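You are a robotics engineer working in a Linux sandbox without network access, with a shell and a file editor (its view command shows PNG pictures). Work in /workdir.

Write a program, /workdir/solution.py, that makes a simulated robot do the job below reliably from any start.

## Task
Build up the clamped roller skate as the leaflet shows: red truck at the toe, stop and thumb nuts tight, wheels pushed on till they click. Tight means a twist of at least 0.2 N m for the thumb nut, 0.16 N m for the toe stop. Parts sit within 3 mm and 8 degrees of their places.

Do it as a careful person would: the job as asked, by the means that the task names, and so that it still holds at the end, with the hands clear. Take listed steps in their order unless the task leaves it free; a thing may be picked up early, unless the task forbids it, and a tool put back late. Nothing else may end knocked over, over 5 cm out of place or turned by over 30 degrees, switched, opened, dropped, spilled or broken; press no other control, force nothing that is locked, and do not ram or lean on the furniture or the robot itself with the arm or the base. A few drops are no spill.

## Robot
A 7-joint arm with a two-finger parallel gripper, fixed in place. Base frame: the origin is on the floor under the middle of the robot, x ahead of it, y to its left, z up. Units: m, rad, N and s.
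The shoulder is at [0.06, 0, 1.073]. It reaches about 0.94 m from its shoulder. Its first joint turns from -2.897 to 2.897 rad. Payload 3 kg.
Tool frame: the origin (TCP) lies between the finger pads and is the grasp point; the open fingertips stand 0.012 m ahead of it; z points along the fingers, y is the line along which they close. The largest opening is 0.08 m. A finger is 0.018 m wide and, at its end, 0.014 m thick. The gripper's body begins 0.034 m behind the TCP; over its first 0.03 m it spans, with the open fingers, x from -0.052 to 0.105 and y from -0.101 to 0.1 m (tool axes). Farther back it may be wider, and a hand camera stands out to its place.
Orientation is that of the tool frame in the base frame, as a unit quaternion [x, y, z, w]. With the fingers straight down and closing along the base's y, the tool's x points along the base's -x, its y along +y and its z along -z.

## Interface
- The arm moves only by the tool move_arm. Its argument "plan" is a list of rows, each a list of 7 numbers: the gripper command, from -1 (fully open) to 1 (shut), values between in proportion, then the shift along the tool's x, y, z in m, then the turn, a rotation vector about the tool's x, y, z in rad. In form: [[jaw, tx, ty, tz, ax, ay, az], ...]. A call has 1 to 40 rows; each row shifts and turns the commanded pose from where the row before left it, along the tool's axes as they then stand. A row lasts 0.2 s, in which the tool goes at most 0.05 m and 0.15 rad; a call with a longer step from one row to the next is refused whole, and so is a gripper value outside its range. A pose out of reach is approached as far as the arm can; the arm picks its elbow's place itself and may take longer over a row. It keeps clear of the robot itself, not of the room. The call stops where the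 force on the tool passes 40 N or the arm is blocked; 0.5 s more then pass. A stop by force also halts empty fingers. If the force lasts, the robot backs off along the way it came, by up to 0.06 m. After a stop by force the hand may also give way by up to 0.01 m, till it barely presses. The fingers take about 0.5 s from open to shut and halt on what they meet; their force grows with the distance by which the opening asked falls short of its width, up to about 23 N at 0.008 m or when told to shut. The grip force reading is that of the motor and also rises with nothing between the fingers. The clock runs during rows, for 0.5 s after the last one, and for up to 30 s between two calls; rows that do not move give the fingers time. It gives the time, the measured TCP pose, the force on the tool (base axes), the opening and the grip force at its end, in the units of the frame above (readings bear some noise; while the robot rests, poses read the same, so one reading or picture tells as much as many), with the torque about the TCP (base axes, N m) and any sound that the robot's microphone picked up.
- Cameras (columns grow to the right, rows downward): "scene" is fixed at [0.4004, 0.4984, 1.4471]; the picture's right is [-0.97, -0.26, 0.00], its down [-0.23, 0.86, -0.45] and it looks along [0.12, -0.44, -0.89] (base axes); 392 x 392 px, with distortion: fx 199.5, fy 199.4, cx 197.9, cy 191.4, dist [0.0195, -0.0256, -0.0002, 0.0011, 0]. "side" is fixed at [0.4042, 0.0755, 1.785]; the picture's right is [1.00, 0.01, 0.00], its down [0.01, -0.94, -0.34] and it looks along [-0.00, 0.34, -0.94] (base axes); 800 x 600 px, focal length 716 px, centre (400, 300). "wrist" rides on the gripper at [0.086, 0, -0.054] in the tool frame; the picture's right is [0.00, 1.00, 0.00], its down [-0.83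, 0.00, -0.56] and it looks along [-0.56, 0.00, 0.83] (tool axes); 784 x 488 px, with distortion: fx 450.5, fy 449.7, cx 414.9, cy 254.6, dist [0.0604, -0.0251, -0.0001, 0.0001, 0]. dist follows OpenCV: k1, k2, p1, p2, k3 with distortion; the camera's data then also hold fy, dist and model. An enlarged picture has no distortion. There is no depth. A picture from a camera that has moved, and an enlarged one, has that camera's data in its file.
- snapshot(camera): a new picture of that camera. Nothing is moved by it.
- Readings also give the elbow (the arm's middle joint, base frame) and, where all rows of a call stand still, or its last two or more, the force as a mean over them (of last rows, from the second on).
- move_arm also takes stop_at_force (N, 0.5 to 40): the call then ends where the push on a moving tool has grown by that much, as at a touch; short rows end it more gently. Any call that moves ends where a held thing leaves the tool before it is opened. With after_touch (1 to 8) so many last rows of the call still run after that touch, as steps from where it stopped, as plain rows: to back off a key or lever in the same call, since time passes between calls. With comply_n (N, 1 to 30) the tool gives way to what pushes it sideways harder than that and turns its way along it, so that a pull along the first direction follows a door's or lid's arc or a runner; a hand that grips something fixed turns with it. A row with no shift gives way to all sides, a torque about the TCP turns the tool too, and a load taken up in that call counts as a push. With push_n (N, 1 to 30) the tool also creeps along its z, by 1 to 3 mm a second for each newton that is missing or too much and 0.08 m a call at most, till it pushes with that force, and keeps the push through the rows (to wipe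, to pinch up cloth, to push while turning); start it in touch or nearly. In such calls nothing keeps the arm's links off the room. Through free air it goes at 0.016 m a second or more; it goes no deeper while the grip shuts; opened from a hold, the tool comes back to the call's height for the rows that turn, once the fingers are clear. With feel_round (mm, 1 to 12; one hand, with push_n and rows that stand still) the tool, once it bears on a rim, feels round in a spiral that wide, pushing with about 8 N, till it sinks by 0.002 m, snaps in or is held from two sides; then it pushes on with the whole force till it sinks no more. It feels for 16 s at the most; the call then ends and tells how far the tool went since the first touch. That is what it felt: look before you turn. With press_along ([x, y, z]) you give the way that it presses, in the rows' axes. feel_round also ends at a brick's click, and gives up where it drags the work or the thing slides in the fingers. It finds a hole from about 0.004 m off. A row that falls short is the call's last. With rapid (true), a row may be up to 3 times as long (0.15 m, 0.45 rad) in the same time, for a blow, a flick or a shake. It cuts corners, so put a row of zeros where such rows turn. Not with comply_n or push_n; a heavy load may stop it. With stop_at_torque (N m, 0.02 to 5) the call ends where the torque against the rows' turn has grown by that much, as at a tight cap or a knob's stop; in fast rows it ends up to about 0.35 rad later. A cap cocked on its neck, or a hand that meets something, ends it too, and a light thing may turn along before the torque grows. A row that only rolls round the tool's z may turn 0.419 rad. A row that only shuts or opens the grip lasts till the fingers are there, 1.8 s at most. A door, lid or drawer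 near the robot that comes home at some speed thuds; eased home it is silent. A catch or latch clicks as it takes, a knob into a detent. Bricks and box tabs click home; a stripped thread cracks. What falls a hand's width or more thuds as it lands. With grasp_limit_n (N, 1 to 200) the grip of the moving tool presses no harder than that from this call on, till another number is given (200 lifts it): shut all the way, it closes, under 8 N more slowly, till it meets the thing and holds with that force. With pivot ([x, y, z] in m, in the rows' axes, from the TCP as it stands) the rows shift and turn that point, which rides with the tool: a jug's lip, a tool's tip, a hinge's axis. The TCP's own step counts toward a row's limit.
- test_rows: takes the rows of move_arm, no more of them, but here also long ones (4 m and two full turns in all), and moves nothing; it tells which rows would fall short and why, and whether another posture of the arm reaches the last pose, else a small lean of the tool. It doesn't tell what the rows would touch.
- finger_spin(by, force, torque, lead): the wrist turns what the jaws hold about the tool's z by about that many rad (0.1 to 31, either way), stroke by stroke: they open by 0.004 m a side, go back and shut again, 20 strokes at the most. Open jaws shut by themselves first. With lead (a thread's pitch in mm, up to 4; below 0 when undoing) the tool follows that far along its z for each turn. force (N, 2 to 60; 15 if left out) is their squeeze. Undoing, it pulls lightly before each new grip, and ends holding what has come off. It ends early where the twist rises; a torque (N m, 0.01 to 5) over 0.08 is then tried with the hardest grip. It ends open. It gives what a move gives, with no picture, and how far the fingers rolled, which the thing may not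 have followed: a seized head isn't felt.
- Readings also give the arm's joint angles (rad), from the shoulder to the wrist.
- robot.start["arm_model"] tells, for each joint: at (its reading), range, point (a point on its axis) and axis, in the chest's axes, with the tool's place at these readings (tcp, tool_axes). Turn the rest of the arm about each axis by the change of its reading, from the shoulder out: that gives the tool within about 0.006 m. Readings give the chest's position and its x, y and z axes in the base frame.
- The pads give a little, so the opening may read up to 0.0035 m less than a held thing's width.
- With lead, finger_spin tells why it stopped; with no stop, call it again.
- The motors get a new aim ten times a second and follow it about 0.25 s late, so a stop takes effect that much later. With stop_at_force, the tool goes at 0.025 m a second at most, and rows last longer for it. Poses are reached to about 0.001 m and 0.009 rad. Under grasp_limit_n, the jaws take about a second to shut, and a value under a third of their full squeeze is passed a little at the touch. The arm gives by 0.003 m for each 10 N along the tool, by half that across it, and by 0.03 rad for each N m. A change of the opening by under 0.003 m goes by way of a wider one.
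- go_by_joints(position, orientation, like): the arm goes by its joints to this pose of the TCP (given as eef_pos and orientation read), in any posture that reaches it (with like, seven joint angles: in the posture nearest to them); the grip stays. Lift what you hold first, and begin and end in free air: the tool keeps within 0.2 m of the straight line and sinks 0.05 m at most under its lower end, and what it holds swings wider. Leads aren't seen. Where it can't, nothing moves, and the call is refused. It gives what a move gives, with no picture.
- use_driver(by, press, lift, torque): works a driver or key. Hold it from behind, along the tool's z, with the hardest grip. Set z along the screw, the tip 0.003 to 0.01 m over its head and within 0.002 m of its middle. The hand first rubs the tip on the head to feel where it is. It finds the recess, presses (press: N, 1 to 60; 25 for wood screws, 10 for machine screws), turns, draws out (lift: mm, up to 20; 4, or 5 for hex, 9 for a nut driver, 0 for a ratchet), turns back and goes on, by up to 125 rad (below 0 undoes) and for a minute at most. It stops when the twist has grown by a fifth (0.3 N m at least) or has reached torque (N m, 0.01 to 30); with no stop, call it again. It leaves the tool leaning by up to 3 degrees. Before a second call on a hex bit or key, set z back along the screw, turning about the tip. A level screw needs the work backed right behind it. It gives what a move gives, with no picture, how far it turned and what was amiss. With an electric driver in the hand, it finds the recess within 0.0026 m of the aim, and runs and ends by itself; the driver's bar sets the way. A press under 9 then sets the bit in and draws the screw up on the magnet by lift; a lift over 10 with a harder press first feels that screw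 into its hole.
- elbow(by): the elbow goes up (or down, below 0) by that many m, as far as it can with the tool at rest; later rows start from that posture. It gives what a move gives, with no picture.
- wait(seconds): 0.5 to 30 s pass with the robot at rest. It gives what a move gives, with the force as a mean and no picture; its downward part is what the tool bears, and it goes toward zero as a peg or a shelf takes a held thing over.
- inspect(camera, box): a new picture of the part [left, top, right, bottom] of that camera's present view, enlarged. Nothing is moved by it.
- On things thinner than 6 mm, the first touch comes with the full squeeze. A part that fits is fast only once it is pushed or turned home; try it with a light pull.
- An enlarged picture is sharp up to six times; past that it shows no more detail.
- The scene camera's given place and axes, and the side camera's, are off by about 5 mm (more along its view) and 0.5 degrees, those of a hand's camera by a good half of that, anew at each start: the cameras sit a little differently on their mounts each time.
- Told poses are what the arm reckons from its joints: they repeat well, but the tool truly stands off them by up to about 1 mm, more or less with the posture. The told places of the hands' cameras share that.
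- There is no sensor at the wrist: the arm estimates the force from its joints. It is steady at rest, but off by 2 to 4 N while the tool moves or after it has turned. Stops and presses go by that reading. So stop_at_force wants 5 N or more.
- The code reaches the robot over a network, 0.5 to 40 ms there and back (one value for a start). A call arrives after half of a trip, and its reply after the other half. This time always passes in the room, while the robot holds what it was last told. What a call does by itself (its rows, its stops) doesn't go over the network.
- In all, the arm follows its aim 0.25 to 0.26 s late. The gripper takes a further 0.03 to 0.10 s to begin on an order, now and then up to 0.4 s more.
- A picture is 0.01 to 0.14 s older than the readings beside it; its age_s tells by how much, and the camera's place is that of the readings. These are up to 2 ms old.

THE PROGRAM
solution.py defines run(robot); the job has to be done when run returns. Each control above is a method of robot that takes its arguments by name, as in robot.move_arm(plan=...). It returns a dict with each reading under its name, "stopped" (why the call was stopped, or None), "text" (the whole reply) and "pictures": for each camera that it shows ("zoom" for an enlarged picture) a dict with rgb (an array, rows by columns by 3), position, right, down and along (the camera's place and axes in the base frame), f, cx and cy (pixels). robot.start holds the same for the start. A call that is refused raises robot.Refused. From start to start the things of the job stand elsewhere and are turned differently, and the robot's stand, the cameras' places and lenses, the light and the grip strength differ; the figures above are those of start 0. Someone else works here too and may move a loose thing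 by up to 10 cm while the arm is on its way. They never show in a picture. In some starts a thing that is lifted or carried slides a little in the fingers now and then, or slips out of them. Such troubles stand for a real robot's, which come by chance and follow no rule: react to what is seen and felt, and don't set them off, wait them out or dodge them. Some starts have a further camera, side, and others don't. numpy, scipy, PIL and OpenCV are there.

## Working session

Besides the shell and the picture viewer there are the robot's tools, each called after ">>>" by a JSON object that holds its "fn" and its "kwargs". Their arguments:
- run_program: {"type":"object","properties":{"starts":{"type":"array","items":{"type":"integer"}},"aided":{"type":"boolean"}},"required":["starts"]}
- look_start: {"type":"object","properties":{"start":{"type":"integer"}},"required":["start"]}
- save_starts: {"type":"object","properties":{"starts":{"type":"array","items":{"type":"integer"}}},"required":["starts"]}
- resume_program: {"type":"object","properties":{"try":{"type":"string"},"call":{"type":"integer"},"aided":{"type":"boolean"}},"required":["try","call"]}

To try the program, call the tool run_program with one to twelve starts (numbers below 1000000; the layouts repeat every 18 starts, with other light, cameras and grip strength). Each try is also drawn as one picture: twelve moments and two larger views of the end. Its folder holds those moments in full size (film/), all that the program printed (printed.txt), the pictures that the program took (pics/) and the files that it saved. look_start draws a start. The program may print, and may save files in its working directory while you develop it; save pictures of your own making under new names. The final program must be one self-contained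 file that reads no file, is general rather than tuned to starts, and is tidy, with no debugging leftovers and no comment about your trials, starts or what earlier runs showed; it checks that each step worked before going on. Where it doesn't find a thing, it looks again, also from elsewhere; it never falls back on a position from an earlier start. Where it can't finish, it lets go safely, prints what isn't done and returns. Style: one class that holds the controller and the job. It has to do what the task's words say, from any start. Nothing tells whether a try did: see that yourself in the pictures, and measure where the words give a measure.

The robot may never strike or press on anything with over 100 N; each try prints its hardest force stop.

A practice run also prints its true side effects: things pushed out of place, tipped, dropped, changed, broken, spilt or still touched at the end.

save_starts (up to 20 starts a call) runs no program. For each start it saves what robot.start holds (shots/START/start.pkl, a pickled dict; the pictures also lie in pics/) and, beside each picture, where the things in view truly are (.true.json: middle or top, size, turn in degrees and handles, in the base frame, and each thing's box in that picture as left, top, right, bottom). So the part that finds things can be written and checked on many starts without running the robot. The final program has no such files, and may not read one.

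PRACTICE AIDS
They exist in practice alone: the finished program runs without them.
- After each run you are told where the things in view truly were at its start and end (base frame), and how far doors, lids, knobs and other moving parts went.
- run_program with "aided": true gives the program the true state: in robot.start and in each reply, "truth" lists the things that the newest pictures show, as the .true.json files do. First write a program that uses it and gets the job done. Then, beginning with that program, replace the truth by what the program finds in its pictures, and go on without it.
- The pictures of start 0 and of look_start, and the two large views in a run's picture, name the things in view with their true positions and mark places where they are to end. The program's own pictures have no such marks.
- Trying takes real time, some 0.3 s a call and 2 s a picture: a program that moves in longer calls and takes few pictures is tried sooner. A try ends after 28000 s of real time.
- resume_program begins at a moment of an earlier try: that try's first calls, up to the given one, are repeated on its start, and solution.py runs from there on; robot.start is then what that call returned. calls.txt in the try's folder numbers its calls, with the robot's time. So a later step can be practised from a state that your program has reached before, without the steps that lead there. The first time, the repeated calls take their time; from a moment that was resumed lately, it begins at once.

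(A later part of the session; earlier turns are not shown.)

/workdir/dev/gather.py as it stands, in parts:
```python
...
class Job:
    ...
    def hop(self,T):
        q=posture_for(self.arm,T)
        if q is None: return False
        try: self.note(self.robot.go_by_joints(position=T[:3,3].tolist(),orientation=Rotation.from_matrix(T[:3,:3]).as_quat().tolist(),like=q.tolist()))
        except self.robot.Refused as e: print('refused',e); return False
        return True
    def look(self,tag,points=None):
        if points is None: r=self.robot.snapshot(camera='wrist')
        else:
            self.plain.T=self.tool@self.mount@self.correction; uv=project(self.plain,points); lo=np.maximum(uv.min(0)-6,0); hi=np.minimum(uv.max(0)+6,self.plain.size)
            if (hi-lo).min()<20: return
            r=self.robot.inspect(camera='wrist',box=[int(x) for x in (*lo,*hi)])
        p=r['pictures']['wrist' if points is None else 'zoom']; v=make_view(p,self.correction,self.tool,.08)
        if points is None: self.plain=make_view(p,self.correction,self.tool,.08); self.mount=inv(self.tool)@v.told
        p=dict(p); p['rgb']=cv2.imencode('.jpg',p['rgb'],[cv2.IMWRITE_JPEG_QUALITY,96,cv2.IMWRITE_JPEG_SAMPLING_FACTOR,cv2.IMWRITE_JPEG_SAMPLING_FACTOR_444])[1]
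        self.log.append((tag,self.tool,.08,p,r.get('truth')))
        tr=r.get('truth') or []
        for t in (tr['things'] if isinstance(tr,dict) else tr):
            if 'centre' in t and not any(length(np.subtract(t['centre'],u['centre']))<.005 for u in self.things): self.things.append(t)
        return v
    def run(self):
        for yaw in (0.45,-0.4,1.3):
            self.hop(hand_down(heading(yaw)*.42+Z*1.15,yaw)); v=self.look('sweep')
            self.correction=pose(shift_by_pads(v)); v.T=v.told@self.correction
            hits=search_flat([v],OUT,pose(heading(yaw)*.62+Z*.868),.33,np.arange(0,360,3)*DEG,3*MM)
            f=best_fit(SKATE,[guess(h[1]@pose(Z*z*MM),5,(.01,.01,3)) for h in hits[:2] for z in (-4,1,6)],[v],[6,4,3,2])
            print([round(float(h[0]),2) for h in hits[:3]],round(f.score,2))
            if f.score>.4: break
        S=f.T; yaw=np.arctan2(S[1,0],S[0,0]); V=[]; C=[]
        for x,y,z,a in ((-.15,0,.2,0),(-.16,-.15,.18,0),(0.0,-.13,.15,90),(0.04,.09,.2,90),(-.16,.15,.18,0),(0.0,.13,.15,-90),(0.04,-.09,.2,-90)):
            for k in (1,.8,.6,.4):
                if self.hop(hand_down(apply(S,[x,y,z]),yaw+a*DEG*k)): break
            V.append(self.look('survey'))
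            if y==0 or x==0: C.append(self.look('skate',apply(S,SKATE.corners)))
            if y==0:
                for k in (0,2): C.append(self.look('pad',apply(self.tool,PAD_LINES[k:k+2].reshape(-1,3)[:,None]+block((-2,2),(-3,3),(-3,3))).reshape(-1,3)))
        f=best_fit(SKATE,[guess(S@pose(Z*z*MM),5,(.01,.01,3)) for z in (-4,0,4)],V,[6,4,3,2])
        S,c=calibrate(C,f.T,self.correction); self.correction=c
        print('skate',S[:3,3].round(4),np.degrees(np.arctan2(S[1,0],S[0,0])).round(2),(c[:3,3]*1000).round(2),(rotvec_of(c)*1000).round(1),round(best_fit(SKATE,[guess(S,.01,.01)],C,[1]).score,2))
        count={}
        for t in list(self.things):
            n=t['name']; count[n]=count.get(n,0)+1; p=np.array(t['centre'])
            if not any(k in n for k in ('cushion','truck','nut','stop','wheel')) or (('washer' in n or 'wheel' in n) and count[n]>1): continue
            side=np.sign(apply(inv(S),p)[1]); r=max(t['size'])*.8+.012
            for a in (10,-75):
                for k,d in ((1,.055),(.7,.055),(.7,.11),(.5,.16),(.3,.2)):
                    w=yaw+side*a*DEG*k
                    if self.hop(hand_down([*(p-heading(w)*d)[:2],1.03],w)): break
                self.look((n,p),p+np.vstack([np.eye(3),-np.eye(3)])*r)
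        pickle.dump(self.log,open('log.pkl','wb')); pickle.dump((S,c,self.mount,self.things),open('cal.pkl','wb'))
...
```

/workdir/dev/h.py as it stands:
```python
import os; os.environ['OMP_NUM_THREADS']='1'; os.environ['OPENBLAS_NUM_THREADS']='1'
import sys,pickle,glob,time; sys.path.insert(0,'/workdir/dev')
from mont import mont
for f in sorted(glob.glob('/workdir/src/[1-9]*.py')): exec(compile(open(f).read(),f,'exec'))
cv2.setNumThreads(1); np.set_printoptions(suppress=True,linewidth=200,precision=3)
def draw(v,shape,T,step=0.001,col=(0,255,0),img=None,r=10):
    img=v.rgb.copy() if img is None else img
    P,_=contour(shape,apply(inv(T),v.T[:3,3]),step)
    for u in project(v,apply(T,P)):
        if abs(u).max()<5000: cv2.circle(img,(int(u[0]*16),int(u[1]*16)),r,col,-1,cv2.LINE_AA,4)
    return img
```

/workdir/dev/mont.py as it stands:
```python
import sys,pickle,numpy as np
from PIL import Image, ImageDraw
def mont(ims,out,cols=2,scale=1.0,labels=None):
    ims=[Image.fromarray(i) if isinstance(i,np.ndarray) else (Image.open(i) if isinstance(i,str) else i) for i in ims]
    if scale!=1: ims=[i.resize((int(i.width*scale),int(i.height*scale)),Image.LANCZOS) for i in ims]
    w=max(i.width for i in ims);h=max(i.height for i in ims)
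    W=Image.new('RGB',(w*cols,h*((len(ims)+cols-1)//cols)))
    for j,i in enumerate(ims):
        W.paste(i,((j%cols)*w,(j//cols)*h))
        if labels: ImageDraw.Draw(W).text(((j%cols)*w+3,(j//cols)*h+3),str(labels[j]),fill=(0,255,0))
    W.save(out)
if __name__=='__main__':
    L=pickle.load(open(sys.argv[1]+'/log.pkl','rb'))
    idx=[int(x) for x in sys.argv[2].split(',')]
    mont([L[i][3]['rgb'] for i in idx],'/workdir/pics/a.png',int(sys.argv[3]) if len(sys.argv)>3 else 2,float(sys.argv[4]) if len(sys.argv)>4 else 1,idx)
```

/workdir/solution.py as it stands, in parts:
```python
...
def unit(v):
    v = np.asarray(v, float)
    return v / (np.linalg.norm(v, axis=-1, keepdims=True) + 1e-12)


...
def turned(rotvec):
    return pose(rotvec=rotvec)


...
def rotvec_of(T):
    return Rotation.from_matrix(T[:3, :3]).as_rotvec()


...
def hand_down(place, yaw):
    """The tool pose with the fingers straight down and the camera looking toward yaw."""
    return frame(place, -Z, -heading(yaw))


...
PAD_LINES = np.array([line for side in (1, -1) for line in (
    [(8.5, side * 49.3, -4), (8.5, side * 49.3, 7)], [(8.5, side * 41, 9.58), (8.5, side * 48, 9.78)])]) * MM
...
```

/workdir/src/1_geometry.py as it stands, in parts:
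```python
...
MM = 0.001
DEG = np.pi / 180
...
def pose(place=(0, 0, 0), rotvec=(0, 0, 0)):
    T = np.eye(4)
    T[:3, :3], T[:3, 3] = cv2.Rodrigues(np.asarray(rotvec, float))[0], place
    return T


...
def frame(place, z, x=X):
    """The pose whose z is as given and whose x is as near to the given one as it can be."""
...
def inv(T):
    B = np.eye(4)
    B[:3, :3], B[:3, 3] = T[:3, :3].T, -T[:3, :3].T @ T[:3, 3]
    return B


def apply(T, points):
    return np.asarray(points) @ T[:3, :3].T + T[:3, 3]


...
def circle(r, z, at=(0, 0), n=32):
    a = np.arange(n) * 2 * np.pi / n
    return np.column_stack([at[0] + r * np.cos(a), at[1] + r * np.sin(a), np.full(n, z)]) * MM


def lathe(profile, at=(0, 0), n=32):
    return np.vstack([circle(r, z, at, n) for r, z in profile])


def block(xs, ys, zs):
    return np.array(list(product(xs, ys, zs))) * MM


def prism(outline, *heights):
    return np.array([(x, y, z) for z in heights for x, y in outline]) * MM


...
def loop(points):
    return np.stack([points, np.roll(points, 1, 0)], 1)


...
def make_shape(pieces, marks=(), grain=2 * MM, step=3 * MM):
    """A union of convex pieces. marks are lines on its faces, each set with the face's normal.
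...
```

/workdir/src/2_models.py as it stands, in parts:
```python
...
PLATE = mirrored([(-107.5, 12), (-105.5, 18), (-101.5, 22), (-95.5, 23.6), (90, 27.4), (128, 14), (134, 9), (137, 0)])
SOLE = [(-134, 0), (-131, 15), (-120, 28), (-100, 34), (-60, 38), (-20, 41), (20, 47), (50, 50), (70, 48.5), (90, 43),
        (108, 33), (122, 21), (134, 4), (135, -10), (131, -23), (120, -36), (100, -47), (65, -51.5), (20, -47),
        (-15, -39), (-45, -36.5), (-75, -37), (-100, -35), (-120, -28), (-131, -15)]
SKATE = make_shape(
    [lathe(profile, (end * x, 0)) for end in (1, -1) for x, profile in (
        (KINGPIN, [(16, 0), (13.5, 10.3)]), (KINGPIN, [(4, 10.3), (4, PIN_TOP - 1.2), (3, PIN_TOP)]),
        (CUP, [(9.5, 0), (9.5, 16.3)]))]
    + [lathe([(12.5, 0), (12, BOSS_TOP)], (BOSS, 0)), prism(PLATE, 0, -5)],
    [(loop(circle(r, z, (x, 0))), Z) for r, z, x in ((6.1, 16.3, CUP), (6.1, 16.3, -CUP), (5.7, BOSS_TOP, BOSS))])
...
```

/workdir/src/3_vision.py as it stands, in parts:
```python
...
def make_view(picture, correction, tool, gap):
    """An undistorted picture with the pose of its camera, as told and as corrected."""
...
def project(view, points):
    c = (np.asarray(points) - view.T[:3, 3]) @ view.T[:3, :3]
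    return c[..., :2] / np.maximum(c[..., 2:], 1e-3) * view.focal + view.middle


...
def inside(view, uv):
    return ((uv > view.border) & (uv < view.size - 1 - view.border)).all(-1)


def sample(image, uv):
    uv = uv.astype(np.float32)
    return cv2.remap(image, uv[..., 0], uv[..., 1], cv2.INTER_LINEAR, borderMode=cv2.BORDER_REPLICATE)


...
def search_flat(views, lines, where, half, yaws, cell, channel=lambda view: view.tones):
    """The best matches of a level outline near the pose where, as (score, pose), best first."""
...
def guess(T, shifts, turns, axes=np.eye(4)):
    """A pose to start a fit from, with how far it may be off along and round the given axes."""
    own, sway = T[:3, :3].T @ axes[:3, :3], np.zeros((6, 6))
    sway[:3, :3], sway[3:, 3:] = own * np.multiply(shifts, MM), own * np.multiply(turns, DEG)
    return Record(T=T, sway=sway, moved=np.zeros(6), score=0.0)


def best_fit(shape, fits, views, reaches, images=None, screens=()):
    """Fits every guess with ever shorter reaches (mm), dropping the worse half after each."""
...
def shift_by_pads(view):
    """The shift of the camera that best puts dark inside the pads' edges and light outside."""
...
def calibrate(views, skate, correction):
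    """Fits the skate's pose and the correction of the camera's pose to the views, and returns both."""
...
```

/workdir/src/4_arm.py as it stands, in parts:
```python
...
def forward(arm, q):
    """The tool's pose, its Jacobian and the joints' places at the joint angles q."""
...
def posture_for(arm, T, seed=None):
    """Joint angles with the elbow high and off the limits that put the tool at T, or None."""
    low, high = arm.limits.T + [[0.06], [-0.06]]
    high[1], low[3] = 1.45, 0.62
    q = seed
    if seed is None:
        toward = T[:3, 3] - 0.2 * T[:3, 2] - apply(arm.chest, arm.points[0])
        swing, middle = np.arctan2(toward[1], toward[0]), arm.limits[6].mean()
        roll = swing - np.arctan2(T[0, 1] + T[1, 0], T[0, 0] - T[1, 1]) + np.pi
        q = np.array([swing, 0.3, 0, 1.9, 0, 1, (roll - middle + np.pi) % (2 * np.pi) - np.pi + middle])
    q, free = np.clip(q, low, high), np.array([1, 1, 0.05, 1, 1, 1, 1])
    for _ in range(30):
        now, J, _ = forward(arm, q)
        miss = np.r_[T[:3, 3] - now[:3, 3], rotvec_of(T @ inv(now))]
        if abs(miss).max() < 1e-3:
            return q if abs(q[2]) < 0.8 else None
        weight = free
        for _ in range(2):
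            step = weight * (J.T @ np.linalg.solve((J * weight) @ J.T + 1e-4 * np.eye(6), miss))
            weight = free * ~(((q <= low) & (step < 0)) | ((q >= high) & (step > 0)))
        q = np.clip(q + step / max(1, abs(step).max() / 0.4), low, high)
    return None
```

```bash
cd /workdir; cat >> dev/h.py <<'EOF'
RUNS=['runs/010_start0']+[f'runs/011_start{1800+k}' for k in range(1,10)]+[f'runs/012_start{1800+k}' for k in range(10,18)]
def load(k,tags=None):
    d='/workdir/'+(RUNS[k] if isinstance(k,int) else k); L=pickle.load(open(d+'/log.pkl','rb')); S,c,M,things=pickle.load(open(d+'/cal.pkl','rb')); V=[]
    for tag,tool,gap,p,tr in L:
        if tags and (tag if isinstance(tag,str) else 'part') not in tags: continue
        p=dict(p); p['rgb']=cv2.imdecode(p['rgb'],1); v=make_view(p,c,tool,gap); v.tag=tag; V.append(v)
    return Record(S=S,c=c,M=M,things=things,V=V)
def ortho(V,F,xs,ys,cell):
    g=np.stack(np.meshgrid(np.arange(*xs,cell),np.arange(*ys,cell)[::-1],[0.]),-1)[:,:,0]*MM; P=apply(F,g); out=[]
    for v in V:
        uv=project(v,P); im=sample(v.rgb,uv).astype(np.float32); im[~inside(v,uv)|(uv[...,1]>385)&(abs(uv[...,0]-415)>170)]=np.nan; out.append(im)
    return out
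EOF
cat > dev/t4.py <<'EOF'
from h import *
D=load(8); S=D.S
V=[v for v in D.V if v.tag=='survey']; C=[v for v in D.V if v.tag in('skate','pad')]
OUT=np.vstack([loop(prism(PLATE,0)),loop(prism(SOLE,0))])
c=pose(shift_by_pads(V[0]))
for v in V: v.T=v.told@c
hits=search_flat([V[0],V[2],V[5]],OUT,S,.03,np.arange(-8,8.1,1)*DEG,1.5*MM)
f=best_fit(SKATE,[guess(hits[0][1]@pose(Z*z*MM),5,(.01,.01,2)) for z in (-6,-2,2)],V,[4,3,2])
S,c=calibrate(C,f.T,c); print(S[:3,3].tolist(),best_fit(SKATE,[guess(S,.01,.01)],C,[1]).score)
pickle.dump((S,c,D.M,D.things),open(RUNS[8]+'/cal.pkl','wb'))
import warnings; warnings.simplefilter('ignore')
ims=[]
for k in range(18):
    D=load(k,['survey']); o=ortho(D.V,D.S@pose(Z*-.125),(-330,450),(-520,520),2.6)
    ims.append(np.rot90(np.nan_to_num(np.nanmedian(o,0)).astype(np.uint8)).copy())
mont(ims,'pics/a.png',4,1,list(range(18)))
EOF
python3 dev/t4.py
```

```text
[0.3113232735071621, 0.48509373826991004, 0.8692531234559013] 0.5900602956476693
```

View /workdir/pics/a.png

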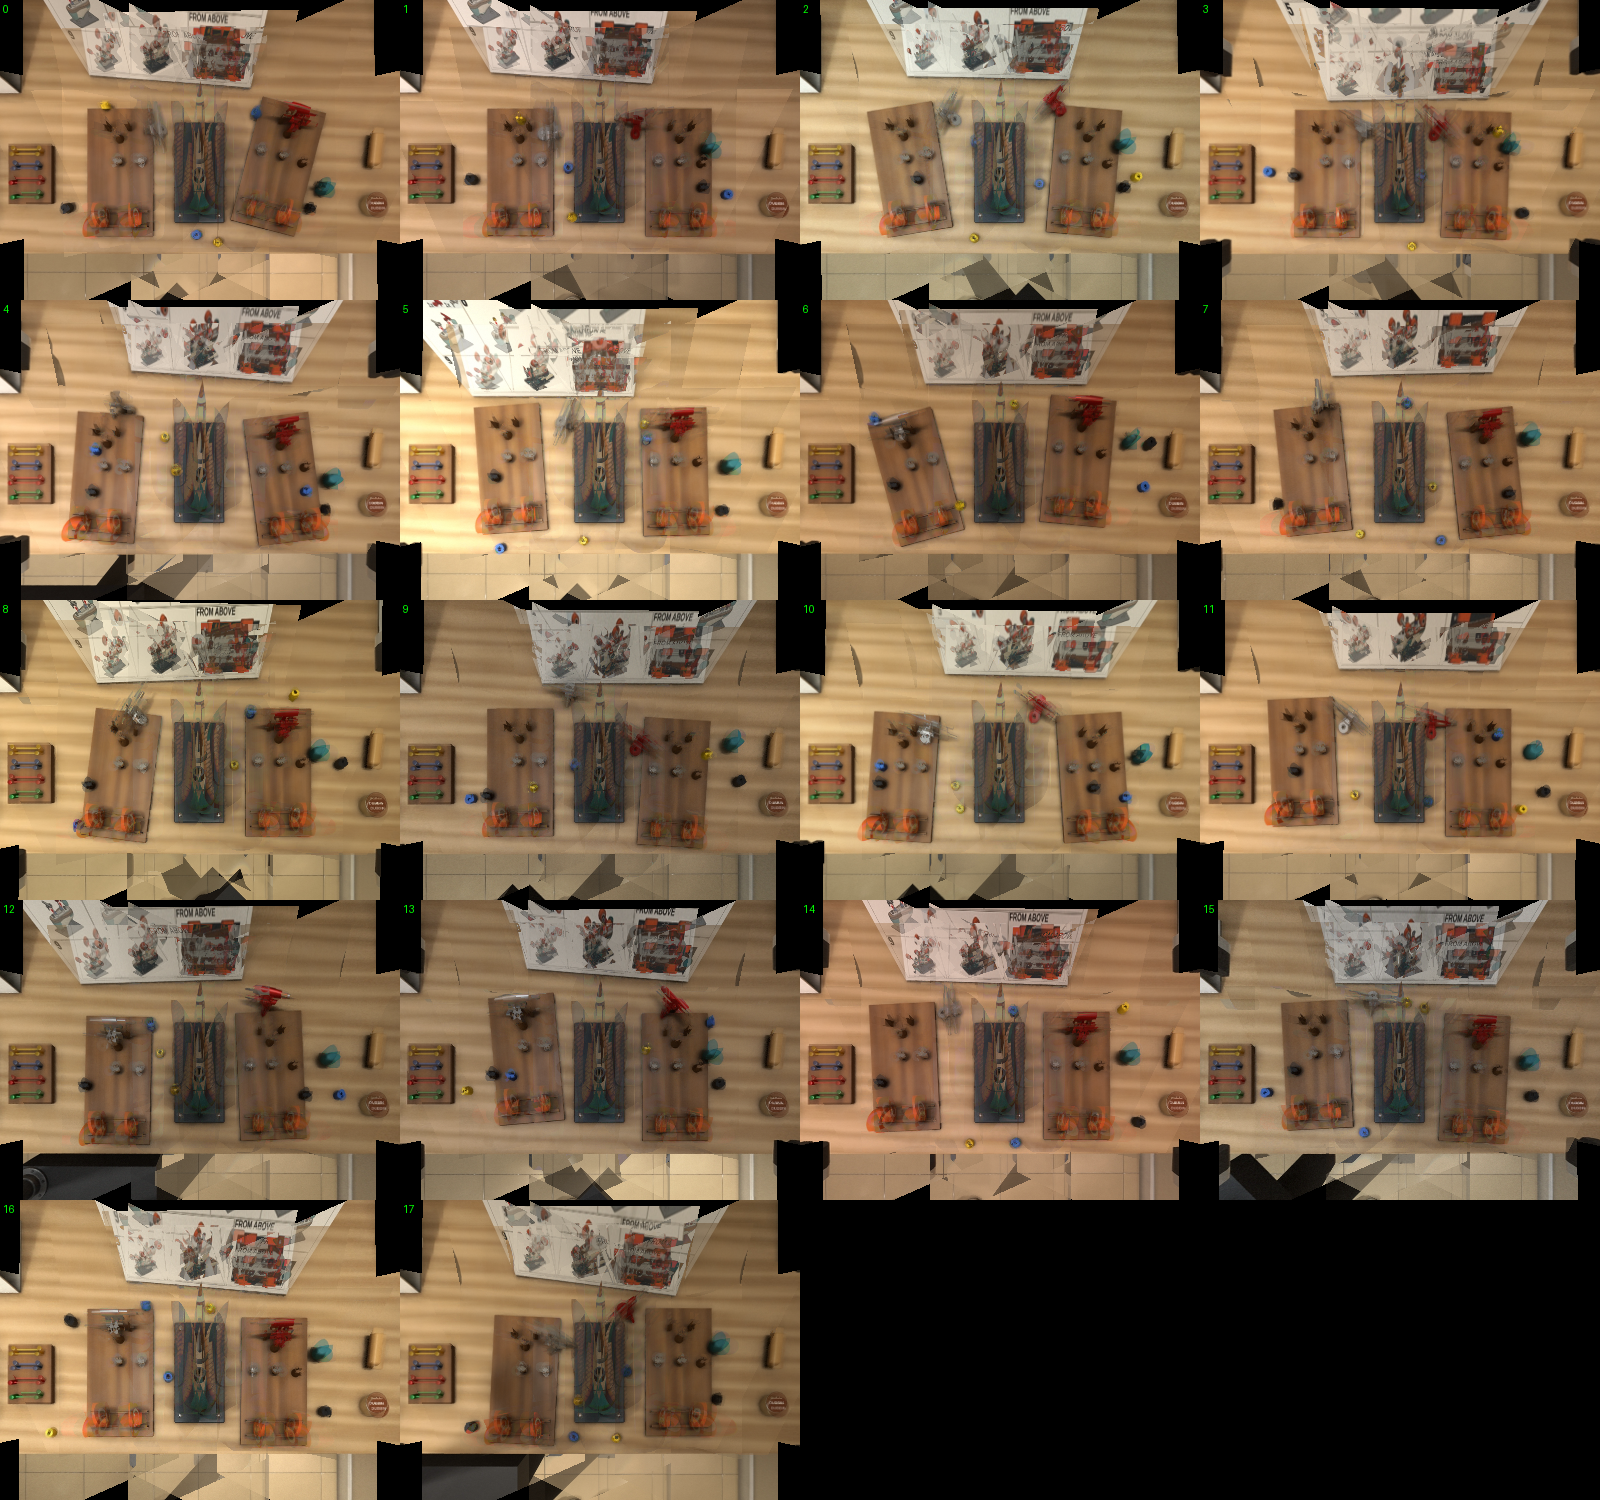

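```bash
cd /workdir; cat > dev/t5.py <<'EOF'
from h import *
import warnings; warnings.simplefilter('ignore')
D=load(17,['survey']); ims=[]
for z in (-122.2,-122.2+20):
    o=ortho(D.V,D.S@pose(Z*z*MM),(-200,170),(-310,80),.5)
    im=np.nan_to_num(np.nanmedian([o[i] for i in (0,1,2,6)],0)).astype(np.uint8); im=(255*(im/255.)**.7).astype(np.uint8)
    for x in range(-200,170,20):
        cv2.line(im,((x+200)*2,0),((x+200)*2,8),(0,255,0)); cv2.putText(im,str(x),((x+200)*2-8,20),0,.35,(0,255,0))
    for y in range(-300,80,20):
        cv2.line(im,(0,(80-y)*2-1),(8,(80-y)*2-1),(0,255,0)); cv2.putText(im,str(y),(10,(80-y)*2+3),0,.35,(0,255,0))
    ims.append(im)
mont(ims,'pics/a.png',2)
EOF
python3 dev/t5.py
```

```text
(no output)
```

View /workdir/pics/a.png

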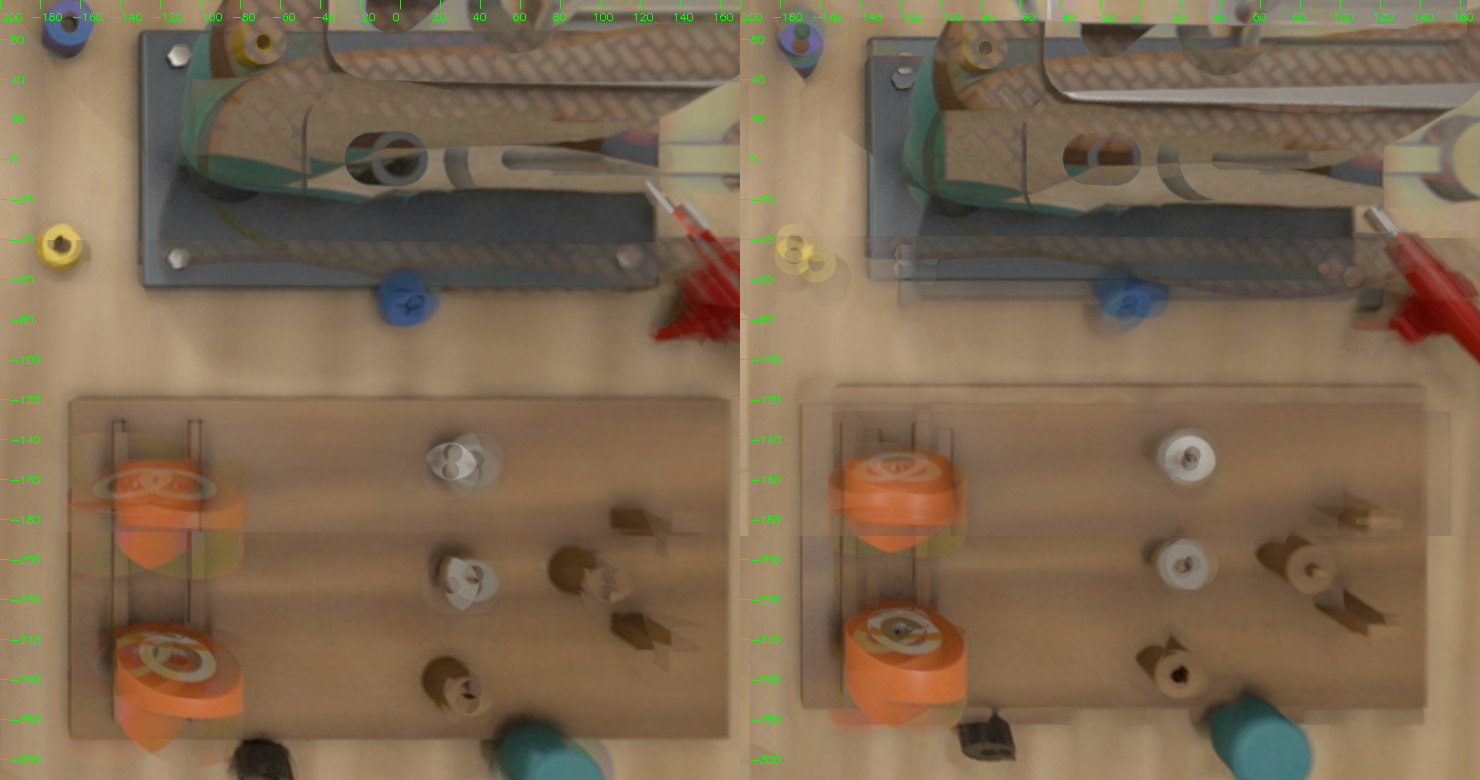

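```bash
cd /workdir; cat > dev/t6.py <<'EOF'
from h import *
BOARD=make_shape([block((-165,165),(-85,85),(-8,0))]+[block((x-3,x+3),(-75,75),(0,5)) for x in (-140,-102)]
  +[lathe([(r,0),(r,h)],at,16) for r,h,at in ((7,10,(25,0)),(7,10,(25,55)),(11,18,(25,-55)),(12,20,(85,0)),(3,27,(85,0)))]+[block((106,118),(y-5,y+5),(0,30)) for y in(-26,26)],grain=4*MM)
BASE=make_shape([block((-130,130),(-65,65),(-130.2,-122.2))])
BOOT=make_shape([prism(SOLE,-6,-16)]+[lathe([(10,-122),(10,-60)],(x,0),12) for x in(-80,70)])
D=load(17); V=[v for v in D.V if v.tag=='survey']
f=best_fit(BOARD,[guess(D.S@pose(np.array([0,-205,-122.2])*MM),(5,5,.5),(.01,.01,2))],V,[5,3,2,1.5]); print(apply(inv(D.S),f.T[:3,3])*1000,f.score)
ims=[]
for v in (V[1],V[6],V[2],V[5]):
    im=(255*(v.rgb/255.)**.7).astype(np.uint8)
    for sh,T in((BOARD,f.T),(BASE,D.S),(BOOT,D.S)): im=draw(v,sh,T,.003,img=im,r=6)
    ims.append(im)
mont(ims,'pics/a.png',2,1.2)
EOF
python3 dev/t6.py
```

```text
[   0.059 -205.048 -122.438] 0.47755588290136536
```

View /workdir/pics/a.png

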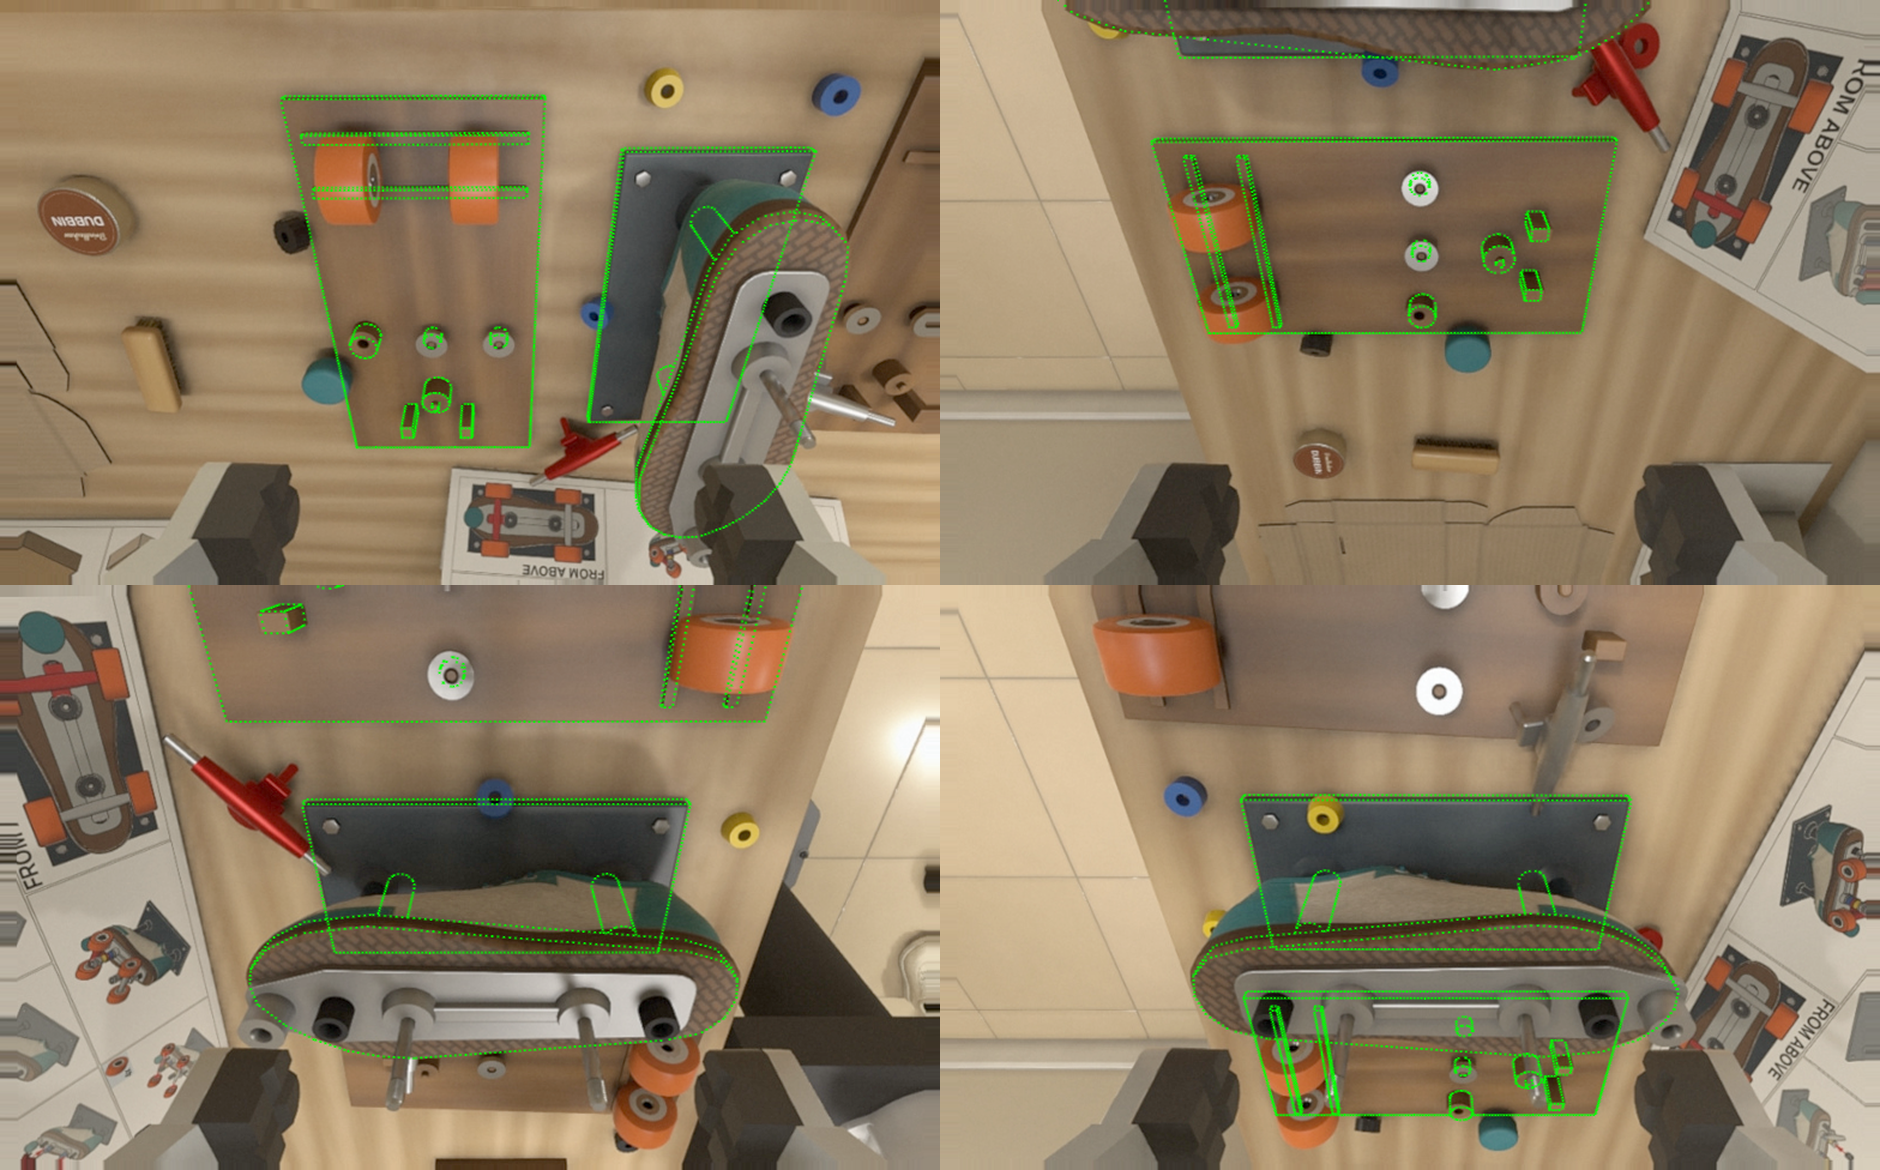

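```bash
cd /workdir; python3 - <<'EOF'
s=open('dev/gather.py').read()
i=s.index("        S=f.T; yaw")
s=s[:i]+'''        S=f.T; yaw=np.arctan2(S[1,0],S[0,0]); C=[]
        def aimed(p,yaw,steep,d):
            T=hand_down([0,0,0],yaw)@turned(Y*(34.24-steep)*DEG); cam=T@self.mount
            T[:3,3]=p-cam[:3,3]-d*apply(cam@pose(-cam[:3,3]@cam[:3,:3]),unit([0,-.12,1])); return T
        for a,steep,d in ((0,34,.3),(90,34,.22),(90,55,.28),(0,-5,.3),(-90,0,.22),(-90,40,.22)):
            T=aimed(apply(S,[0,0,.02]),yaw+a*DEG,steep,d)
            if not self.hop(T): print('no',a,steep); continue
            C.append(self.look('skate',apply(S,SKATE.corners)))
            if len(C)==1:
                for k in (0,2): C.append(self.look('pad',apply(self.tool,PAD_LINES[k:k+2].reshape(-1,3)[:,None]+block((-2,2),(-3,3),(-3,3))).reshape(-1,3)))
        hits=search_flat([v for v in C if v.tag=='skate'],OUT,S,.03,np.arange(-8,8.1,1)*DEG,1.5*MM)
        f=best_fit(SKATE,[guess(hits[0][1]@pose(Z*z*MM),5,(.01,.01,3)) for z in (-6,-2,2)],C,[4,3,2])
        S,c=calibrate(C,f.T,self.correction); self.correction=c
        print('skate',S[:3,3].round(4),np.degrees(np.arctan2(S[1,0],S[0,0])).round(2),(c[:3,3]*1000).round(2),(rotvec_of(c)*1000).round(1),round(best_fit(SKATE,[guess(S,.01,.01)],C,[1]).score,2))
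        self.hop(hand_down(apply(S,[0,0,.2]),yaw))
        self.hop(hand_down(apply(S,[-.1,.3,.2]),yaw-90*DEG))
        if self.hop(aimed(apply(S,[0,0,-.06]),yaw-90*DEG,72,.36)): self.look('boot',apply(S,block((-150,150),(-60,60),(-130,20))))
        self.hop(hand_down(apply(S,[-.1,.3,.2]),yaw-90*DEG))
        self.hop(hand_down(apply(S,[-.2,0,.2]),yaw))
        if self.hop(aimed(apply(S,[0,0,-.06]),yaw,62,.42)): self.look('boot',apply(S,block((-150,150),(-70,70),(-130,20)))); self.look('leaflet')
        for y,a in ((-.1,0),(-.25,60),(.25,-60)):
            if self.hop(hand_down(apply(S,[0.05,y,.3]),yaw+a*DEG)@turned(-Y*.2)): self.look('leaflet')
        for tag,p,r in (('stop',[-.042,-.325,-.11],.035),('wheel',[-.111,-.212,-.094],.04)):
            for a,steep in ((0,15),(-90,40),(90,40),(30,40)):
                if self.hop(aimed(apply(S,p),yaw+a*DEG,steep,.33)): self.look(tag,apply(S,p)+np.vstack([np.eye(3),-np.eye(3)])*r*1.5)
        pickle.dump(self.log,open('log.pkl','wb')); pickle.dump((S,c,self.mount,self.things),open('cal.pkl','wb'))
def run(robot): Job(robot).run()
'''
s=s.replace("        return v\n","        v.tag=tag; return v\n")
open('dev/gather2.py','w').write(s)
EOF
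cat src/[1-4]*.py dev/gather2.py > solution.py
python3 - <<'EOF'
import sys; sys.path.insert(0,'/workdir/dev')
from h import *
for yaw,steep in((0,34),(0,0),(0,60)):
    T=hand_down([0,0,0],yaw)@turned(Y*(34.24-steep)*DEG); print((T@load(0,['x']).M)[:3,2])
EOF
```

```text
[ 0.56   0.001 -0.829]
[ 0.     0.001 -1.   ]
[ 0.866  0.001 -0.5  ]
```

>>> {"fn": "run_program", "kwargs": {"starts": [0]}}

```text
start 0: the program ran to its end; ended at 58 s after 38 calls; force stops 0; side effects: none; picture: runs/013_start0/film.png
truly, at the start (base frame, m): cushion washer middle [0.4, 0.502, 0.76], turned -45.0 degrees; blue barrel cushion middle [0.369, 0.269, 0.746], turned 153.0 degrees; silver skate truck middle [0.485, 0.531, 0.757], turned 54.0 degrees; yellow cone cushion middle [0.439, 0.668, 0.752], turned -169.0 degrees; cushion washer middle [0.361, 0.541, 0.76], turned -45.0 degrees; cushion washer middle [0.638, 0.304, 0.76], turned -60.0 degrees; blue barrel cushion middle [0.698, 0.381, 0.752], turned -86.0 degrees; red skate truck middle [0.731, 0.295, 0.771], turned -60.0 degrees; yellow cone cushion middle [0.394, 0.217, 0.746], turned -32.0 degrees; cushion washer middle [0.666, 0.257, 0.76], turned -60.0 degrees; thumb nut middle [0.182, 0.555, 0.748], turned -36.0 degrees; skate wheel middle [0.23, 0.466, 0.776], turned 45.0 degrees; skate wheel middle [0.286, 0.409, 0.776], turned 45.0 degrees; thumb nut middle [0.621, 0.114, 0.753], turned 31.0 degrees; skate wheel middle [0.519, 0.218, 0.776], turned 30.0 degrees; skate wheel middle [0.56, 0.149, 0.776], turned 30.0 degrees
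truly, at the end (base frame, m): cushion washer middle [0.4, 0.502, 0.76], turned -45.0 degrees; blue barrel cushion middle [0.369, 0.269, 0.746], turned 153.0 degrees; silver skate truck middle [0.485, 0.531, 0.757], turned 54.0 degrees; yellow cone cushion middle [0.439, 0.668, 0.752], turned -169.0 degrees; cushion washer middle [0.361, 0.541, 0.76], turned -45.0 degrees; cushion washer middle [0.638, 0.304, 0.76], turned -60.0 degrees; blue barrel cushion middle [0.698, 0.381, 0.752], turned -86.0 degrees; red skate truck middle [0.731, 0.295, 0.771], turned -60.0 degrees; yellow cone cushion middle [0.394, 0.217, 0.746], turned -32.0 degrees; cushion washer middle [0.666, 0.257, 0.76], turned -60.0 degrees; thumb nut middle [0.182, 0.555, 0.748], turned -36.0 degrees; skate wheel middle [0.23, 0.466, 0.776], turned 45.0 degrees; skate wheel middle [0.286, 0.409, 0.776], turned 45.0 degrees; thumb nut middle [0.621, 0.114, 0.753], turned 31.0 degrees; skate wheel middle [0.519, 0.218, 0.776], turned 30.0 degrees; skate wheel middle [0.56, 0.149, 0.776], turned 30.0 degrees
[0.54, 0.38, 0.32] 0.75
no 0 -5
skate [0.4894 0.3785 0.8697] 45.24 [-1.74  0.52  7.36] [ 3.5 -2.3 -4.5] 0.57
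```

```bash
cd /workdir; cat > dev/t7.py <<'EOF'
from h import *
D=load('runs/013_start0'); print([v.tag for v in D.V])
ims=[]
for v in D.V:
    im=(255*(v.rgb/255.)**.7).astype(np.uint8)
    if v.tag=='boot':
        side=abs(apply(inv(D.S),v.T[:3,3])[1])>.1
        for a in range(-140,141,20):
            for z in range(-120,1,20):
                if not side and abs(a)>60: continue
                u=project(v,apply(D.S,np.array([a,0,z] if side else [-100,a,z])*MM)); cv2.circle(im,tuple(int(x) for x in u),2,(255,0,0) if a==0 or z==-60 else (0,255,0),-1)
    if v.tag in('boot','leaflet'): ims.append(im)
mont(ims,'pics/a.png',2,1)
EOF
python3 dev/t7.py
```

```text
['sweep', 'skate', 'pad', 'pad', 'skate', 'skate', 'skate', 'skate', 'leaflet', 'leaflet', 'leaflet', 'stop', 'stop', 'stop', 'stop', 'wheel', 'wheel', 'wheel', 'wheel']
```

```bash
cd /workdir; cat >> dev/h.py <<'EOF'
def get_arm(n=0):
    st=pickle.load(open(f'/workdir/shots/{n}/start.pkl','rb')); m=st['arm_model']
    return Record(chest=frame(st['chest position'],st['chest axes'][2],st['chest axes'][0]),axes=np.array(m['axis']),points=np.array(m['point']),at=np.array(m['at']),limits=np.array(m['range']),tool=frame(m['tcp'],m['tool_axes'][2],m['tool_axes'][0]))
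EOF
cat > dev/t8.py <<'EOF'
from h import *
from scipy.optimize import least_squares
arm=get_arm(); print(arm.limits.T); print(arm.points,arm.axes)
D=load('runs/013_start0',['x']); S=D.S; yaw=45*DEG
def aimed(p,yaw,steep,d):
    T=hand_down([0,0,0],yaw)@turned(Y*(34.24-steep)*DEG); cam=T@D.M
    T[:3,3]=p-cam[:3,3]-d*cam[:3,:3]@unit([0,-.12,1]); return T
def brute(T):
    out=[]
    for k in range(12):
        lo,hi=arm.limits.T; q=lo+(hi-lo)*np.random.rand(7)
        r=least_squares(lambda q:np.r_[(forward(arm,q)[0]-T)[:3,3],rotvec_of(T@inv(forward(arm,q)[0]))],q,bounds=(lo,hi),max_nfev=40)
        if r.cost<1e-6: out.append(r.x)
    return np.array(out)
for T in (aimed(apply(S,[0,0,-.06]),yaw-90*DEG,72,.36),aimed(apply(S,[0,0,.02]),yaw,-5,.3)):
    print(T[:3,3],posture_for(arm,T)); print(brute(T))
EOF
python3 dev/t8.py
```

```text
[[-2.862 -1.728 -2.862  0.105 -2.862 -0.576 -3.648]
 [ 2.862  1.728  2.862  3.037  2.862  3.124  2.077]]
[[ 0.06   0.     0.   ]
 [ 0.06   0.     0.   ]
 [-0.098 -0.023  0.273]
 [-0.028 -0.012  0.314]
 [ 0.349  0.047  0.223]
 [ 0.349  0.047  0.223]
 [ 0.436  0.06   0.116]] [[ 0.     0.     1.   ]
 [-0.144  0.99   0.   ]
 [-0.501 -0.073  0.862]
 [-0.155  0.988 -0.006]
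 [ 0.891  0.137 -0.432]
 [-0.152  0.988  0.   ]
 [ 0.     0.    -1.   ]]
[0.33  0.538 0.971] None
[[ 0.308  1.151  1.478  1.654 -1.455  2.045 -3.637]
 [ 2.181  0.8   -1.121  1.762  0.091  1.22   1.865]
 [-1.082 -0.664  2.197  1.762 -0.089  1.219  1.986]
 [ 2.006  0.623 -0.874  1.761 -0.149  1.225  2.026]
 [ 1.935  0.58  -0.782  1.759 -0.216  1.235  2.071]
 [-2.822 -1.086 -1.721  1.652 -1.396  1.989 -3.644]
 [-2.822 -1.481 -1.408  1.657 -1.771  2.327 -3.647]
 [-2.821 -1.06  -1.74   1.657 -1.374  1.967 -3.647]]
[0.556 0.445 1.087] None
[]
```

```bash
cd /workdir; sed -i 's/abs(q\[2\]) < 0.8/abs(q[2]) < 1.1/' src/4_arm.py; cat > dev/t7.py <<'EOF'
from h import *
D=load('runs/013_start0'); ims=[]
for v in D.V:
    im=(255*(v.rgb/255.)**.7).astype(np.uint8)
    if v.tag in('leaflet',): ims.append(im)
mont(ims+[D.V[4].rgb],'pics/a.png',2,1)
mont([(255*(v.rgb/255.)**.7).astype(np.uint8) for v in D.V if v.tag in('stop','wheel')],'pics/b.png',4,.6); print([v.rgb.shape for v in D.V])
EOF
python3 dev/t7.py
```

```text
[(488, 784, 3), (488, 784, 3), (488, 784, 3), (488, 784, 3), (488, 784, 3), (488, 784, 3), (488, 784, 3), (488, 784, 3), (488, 784, 3), (488, 784, 3), (488, 784, 3), (488, 784, 3), (488, 784, 3), (488, 784, 3), (488, 784, 3), (488, 784, 3), (488, 784, 3), (488, 784, 3), (488, 784, 3)]
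```

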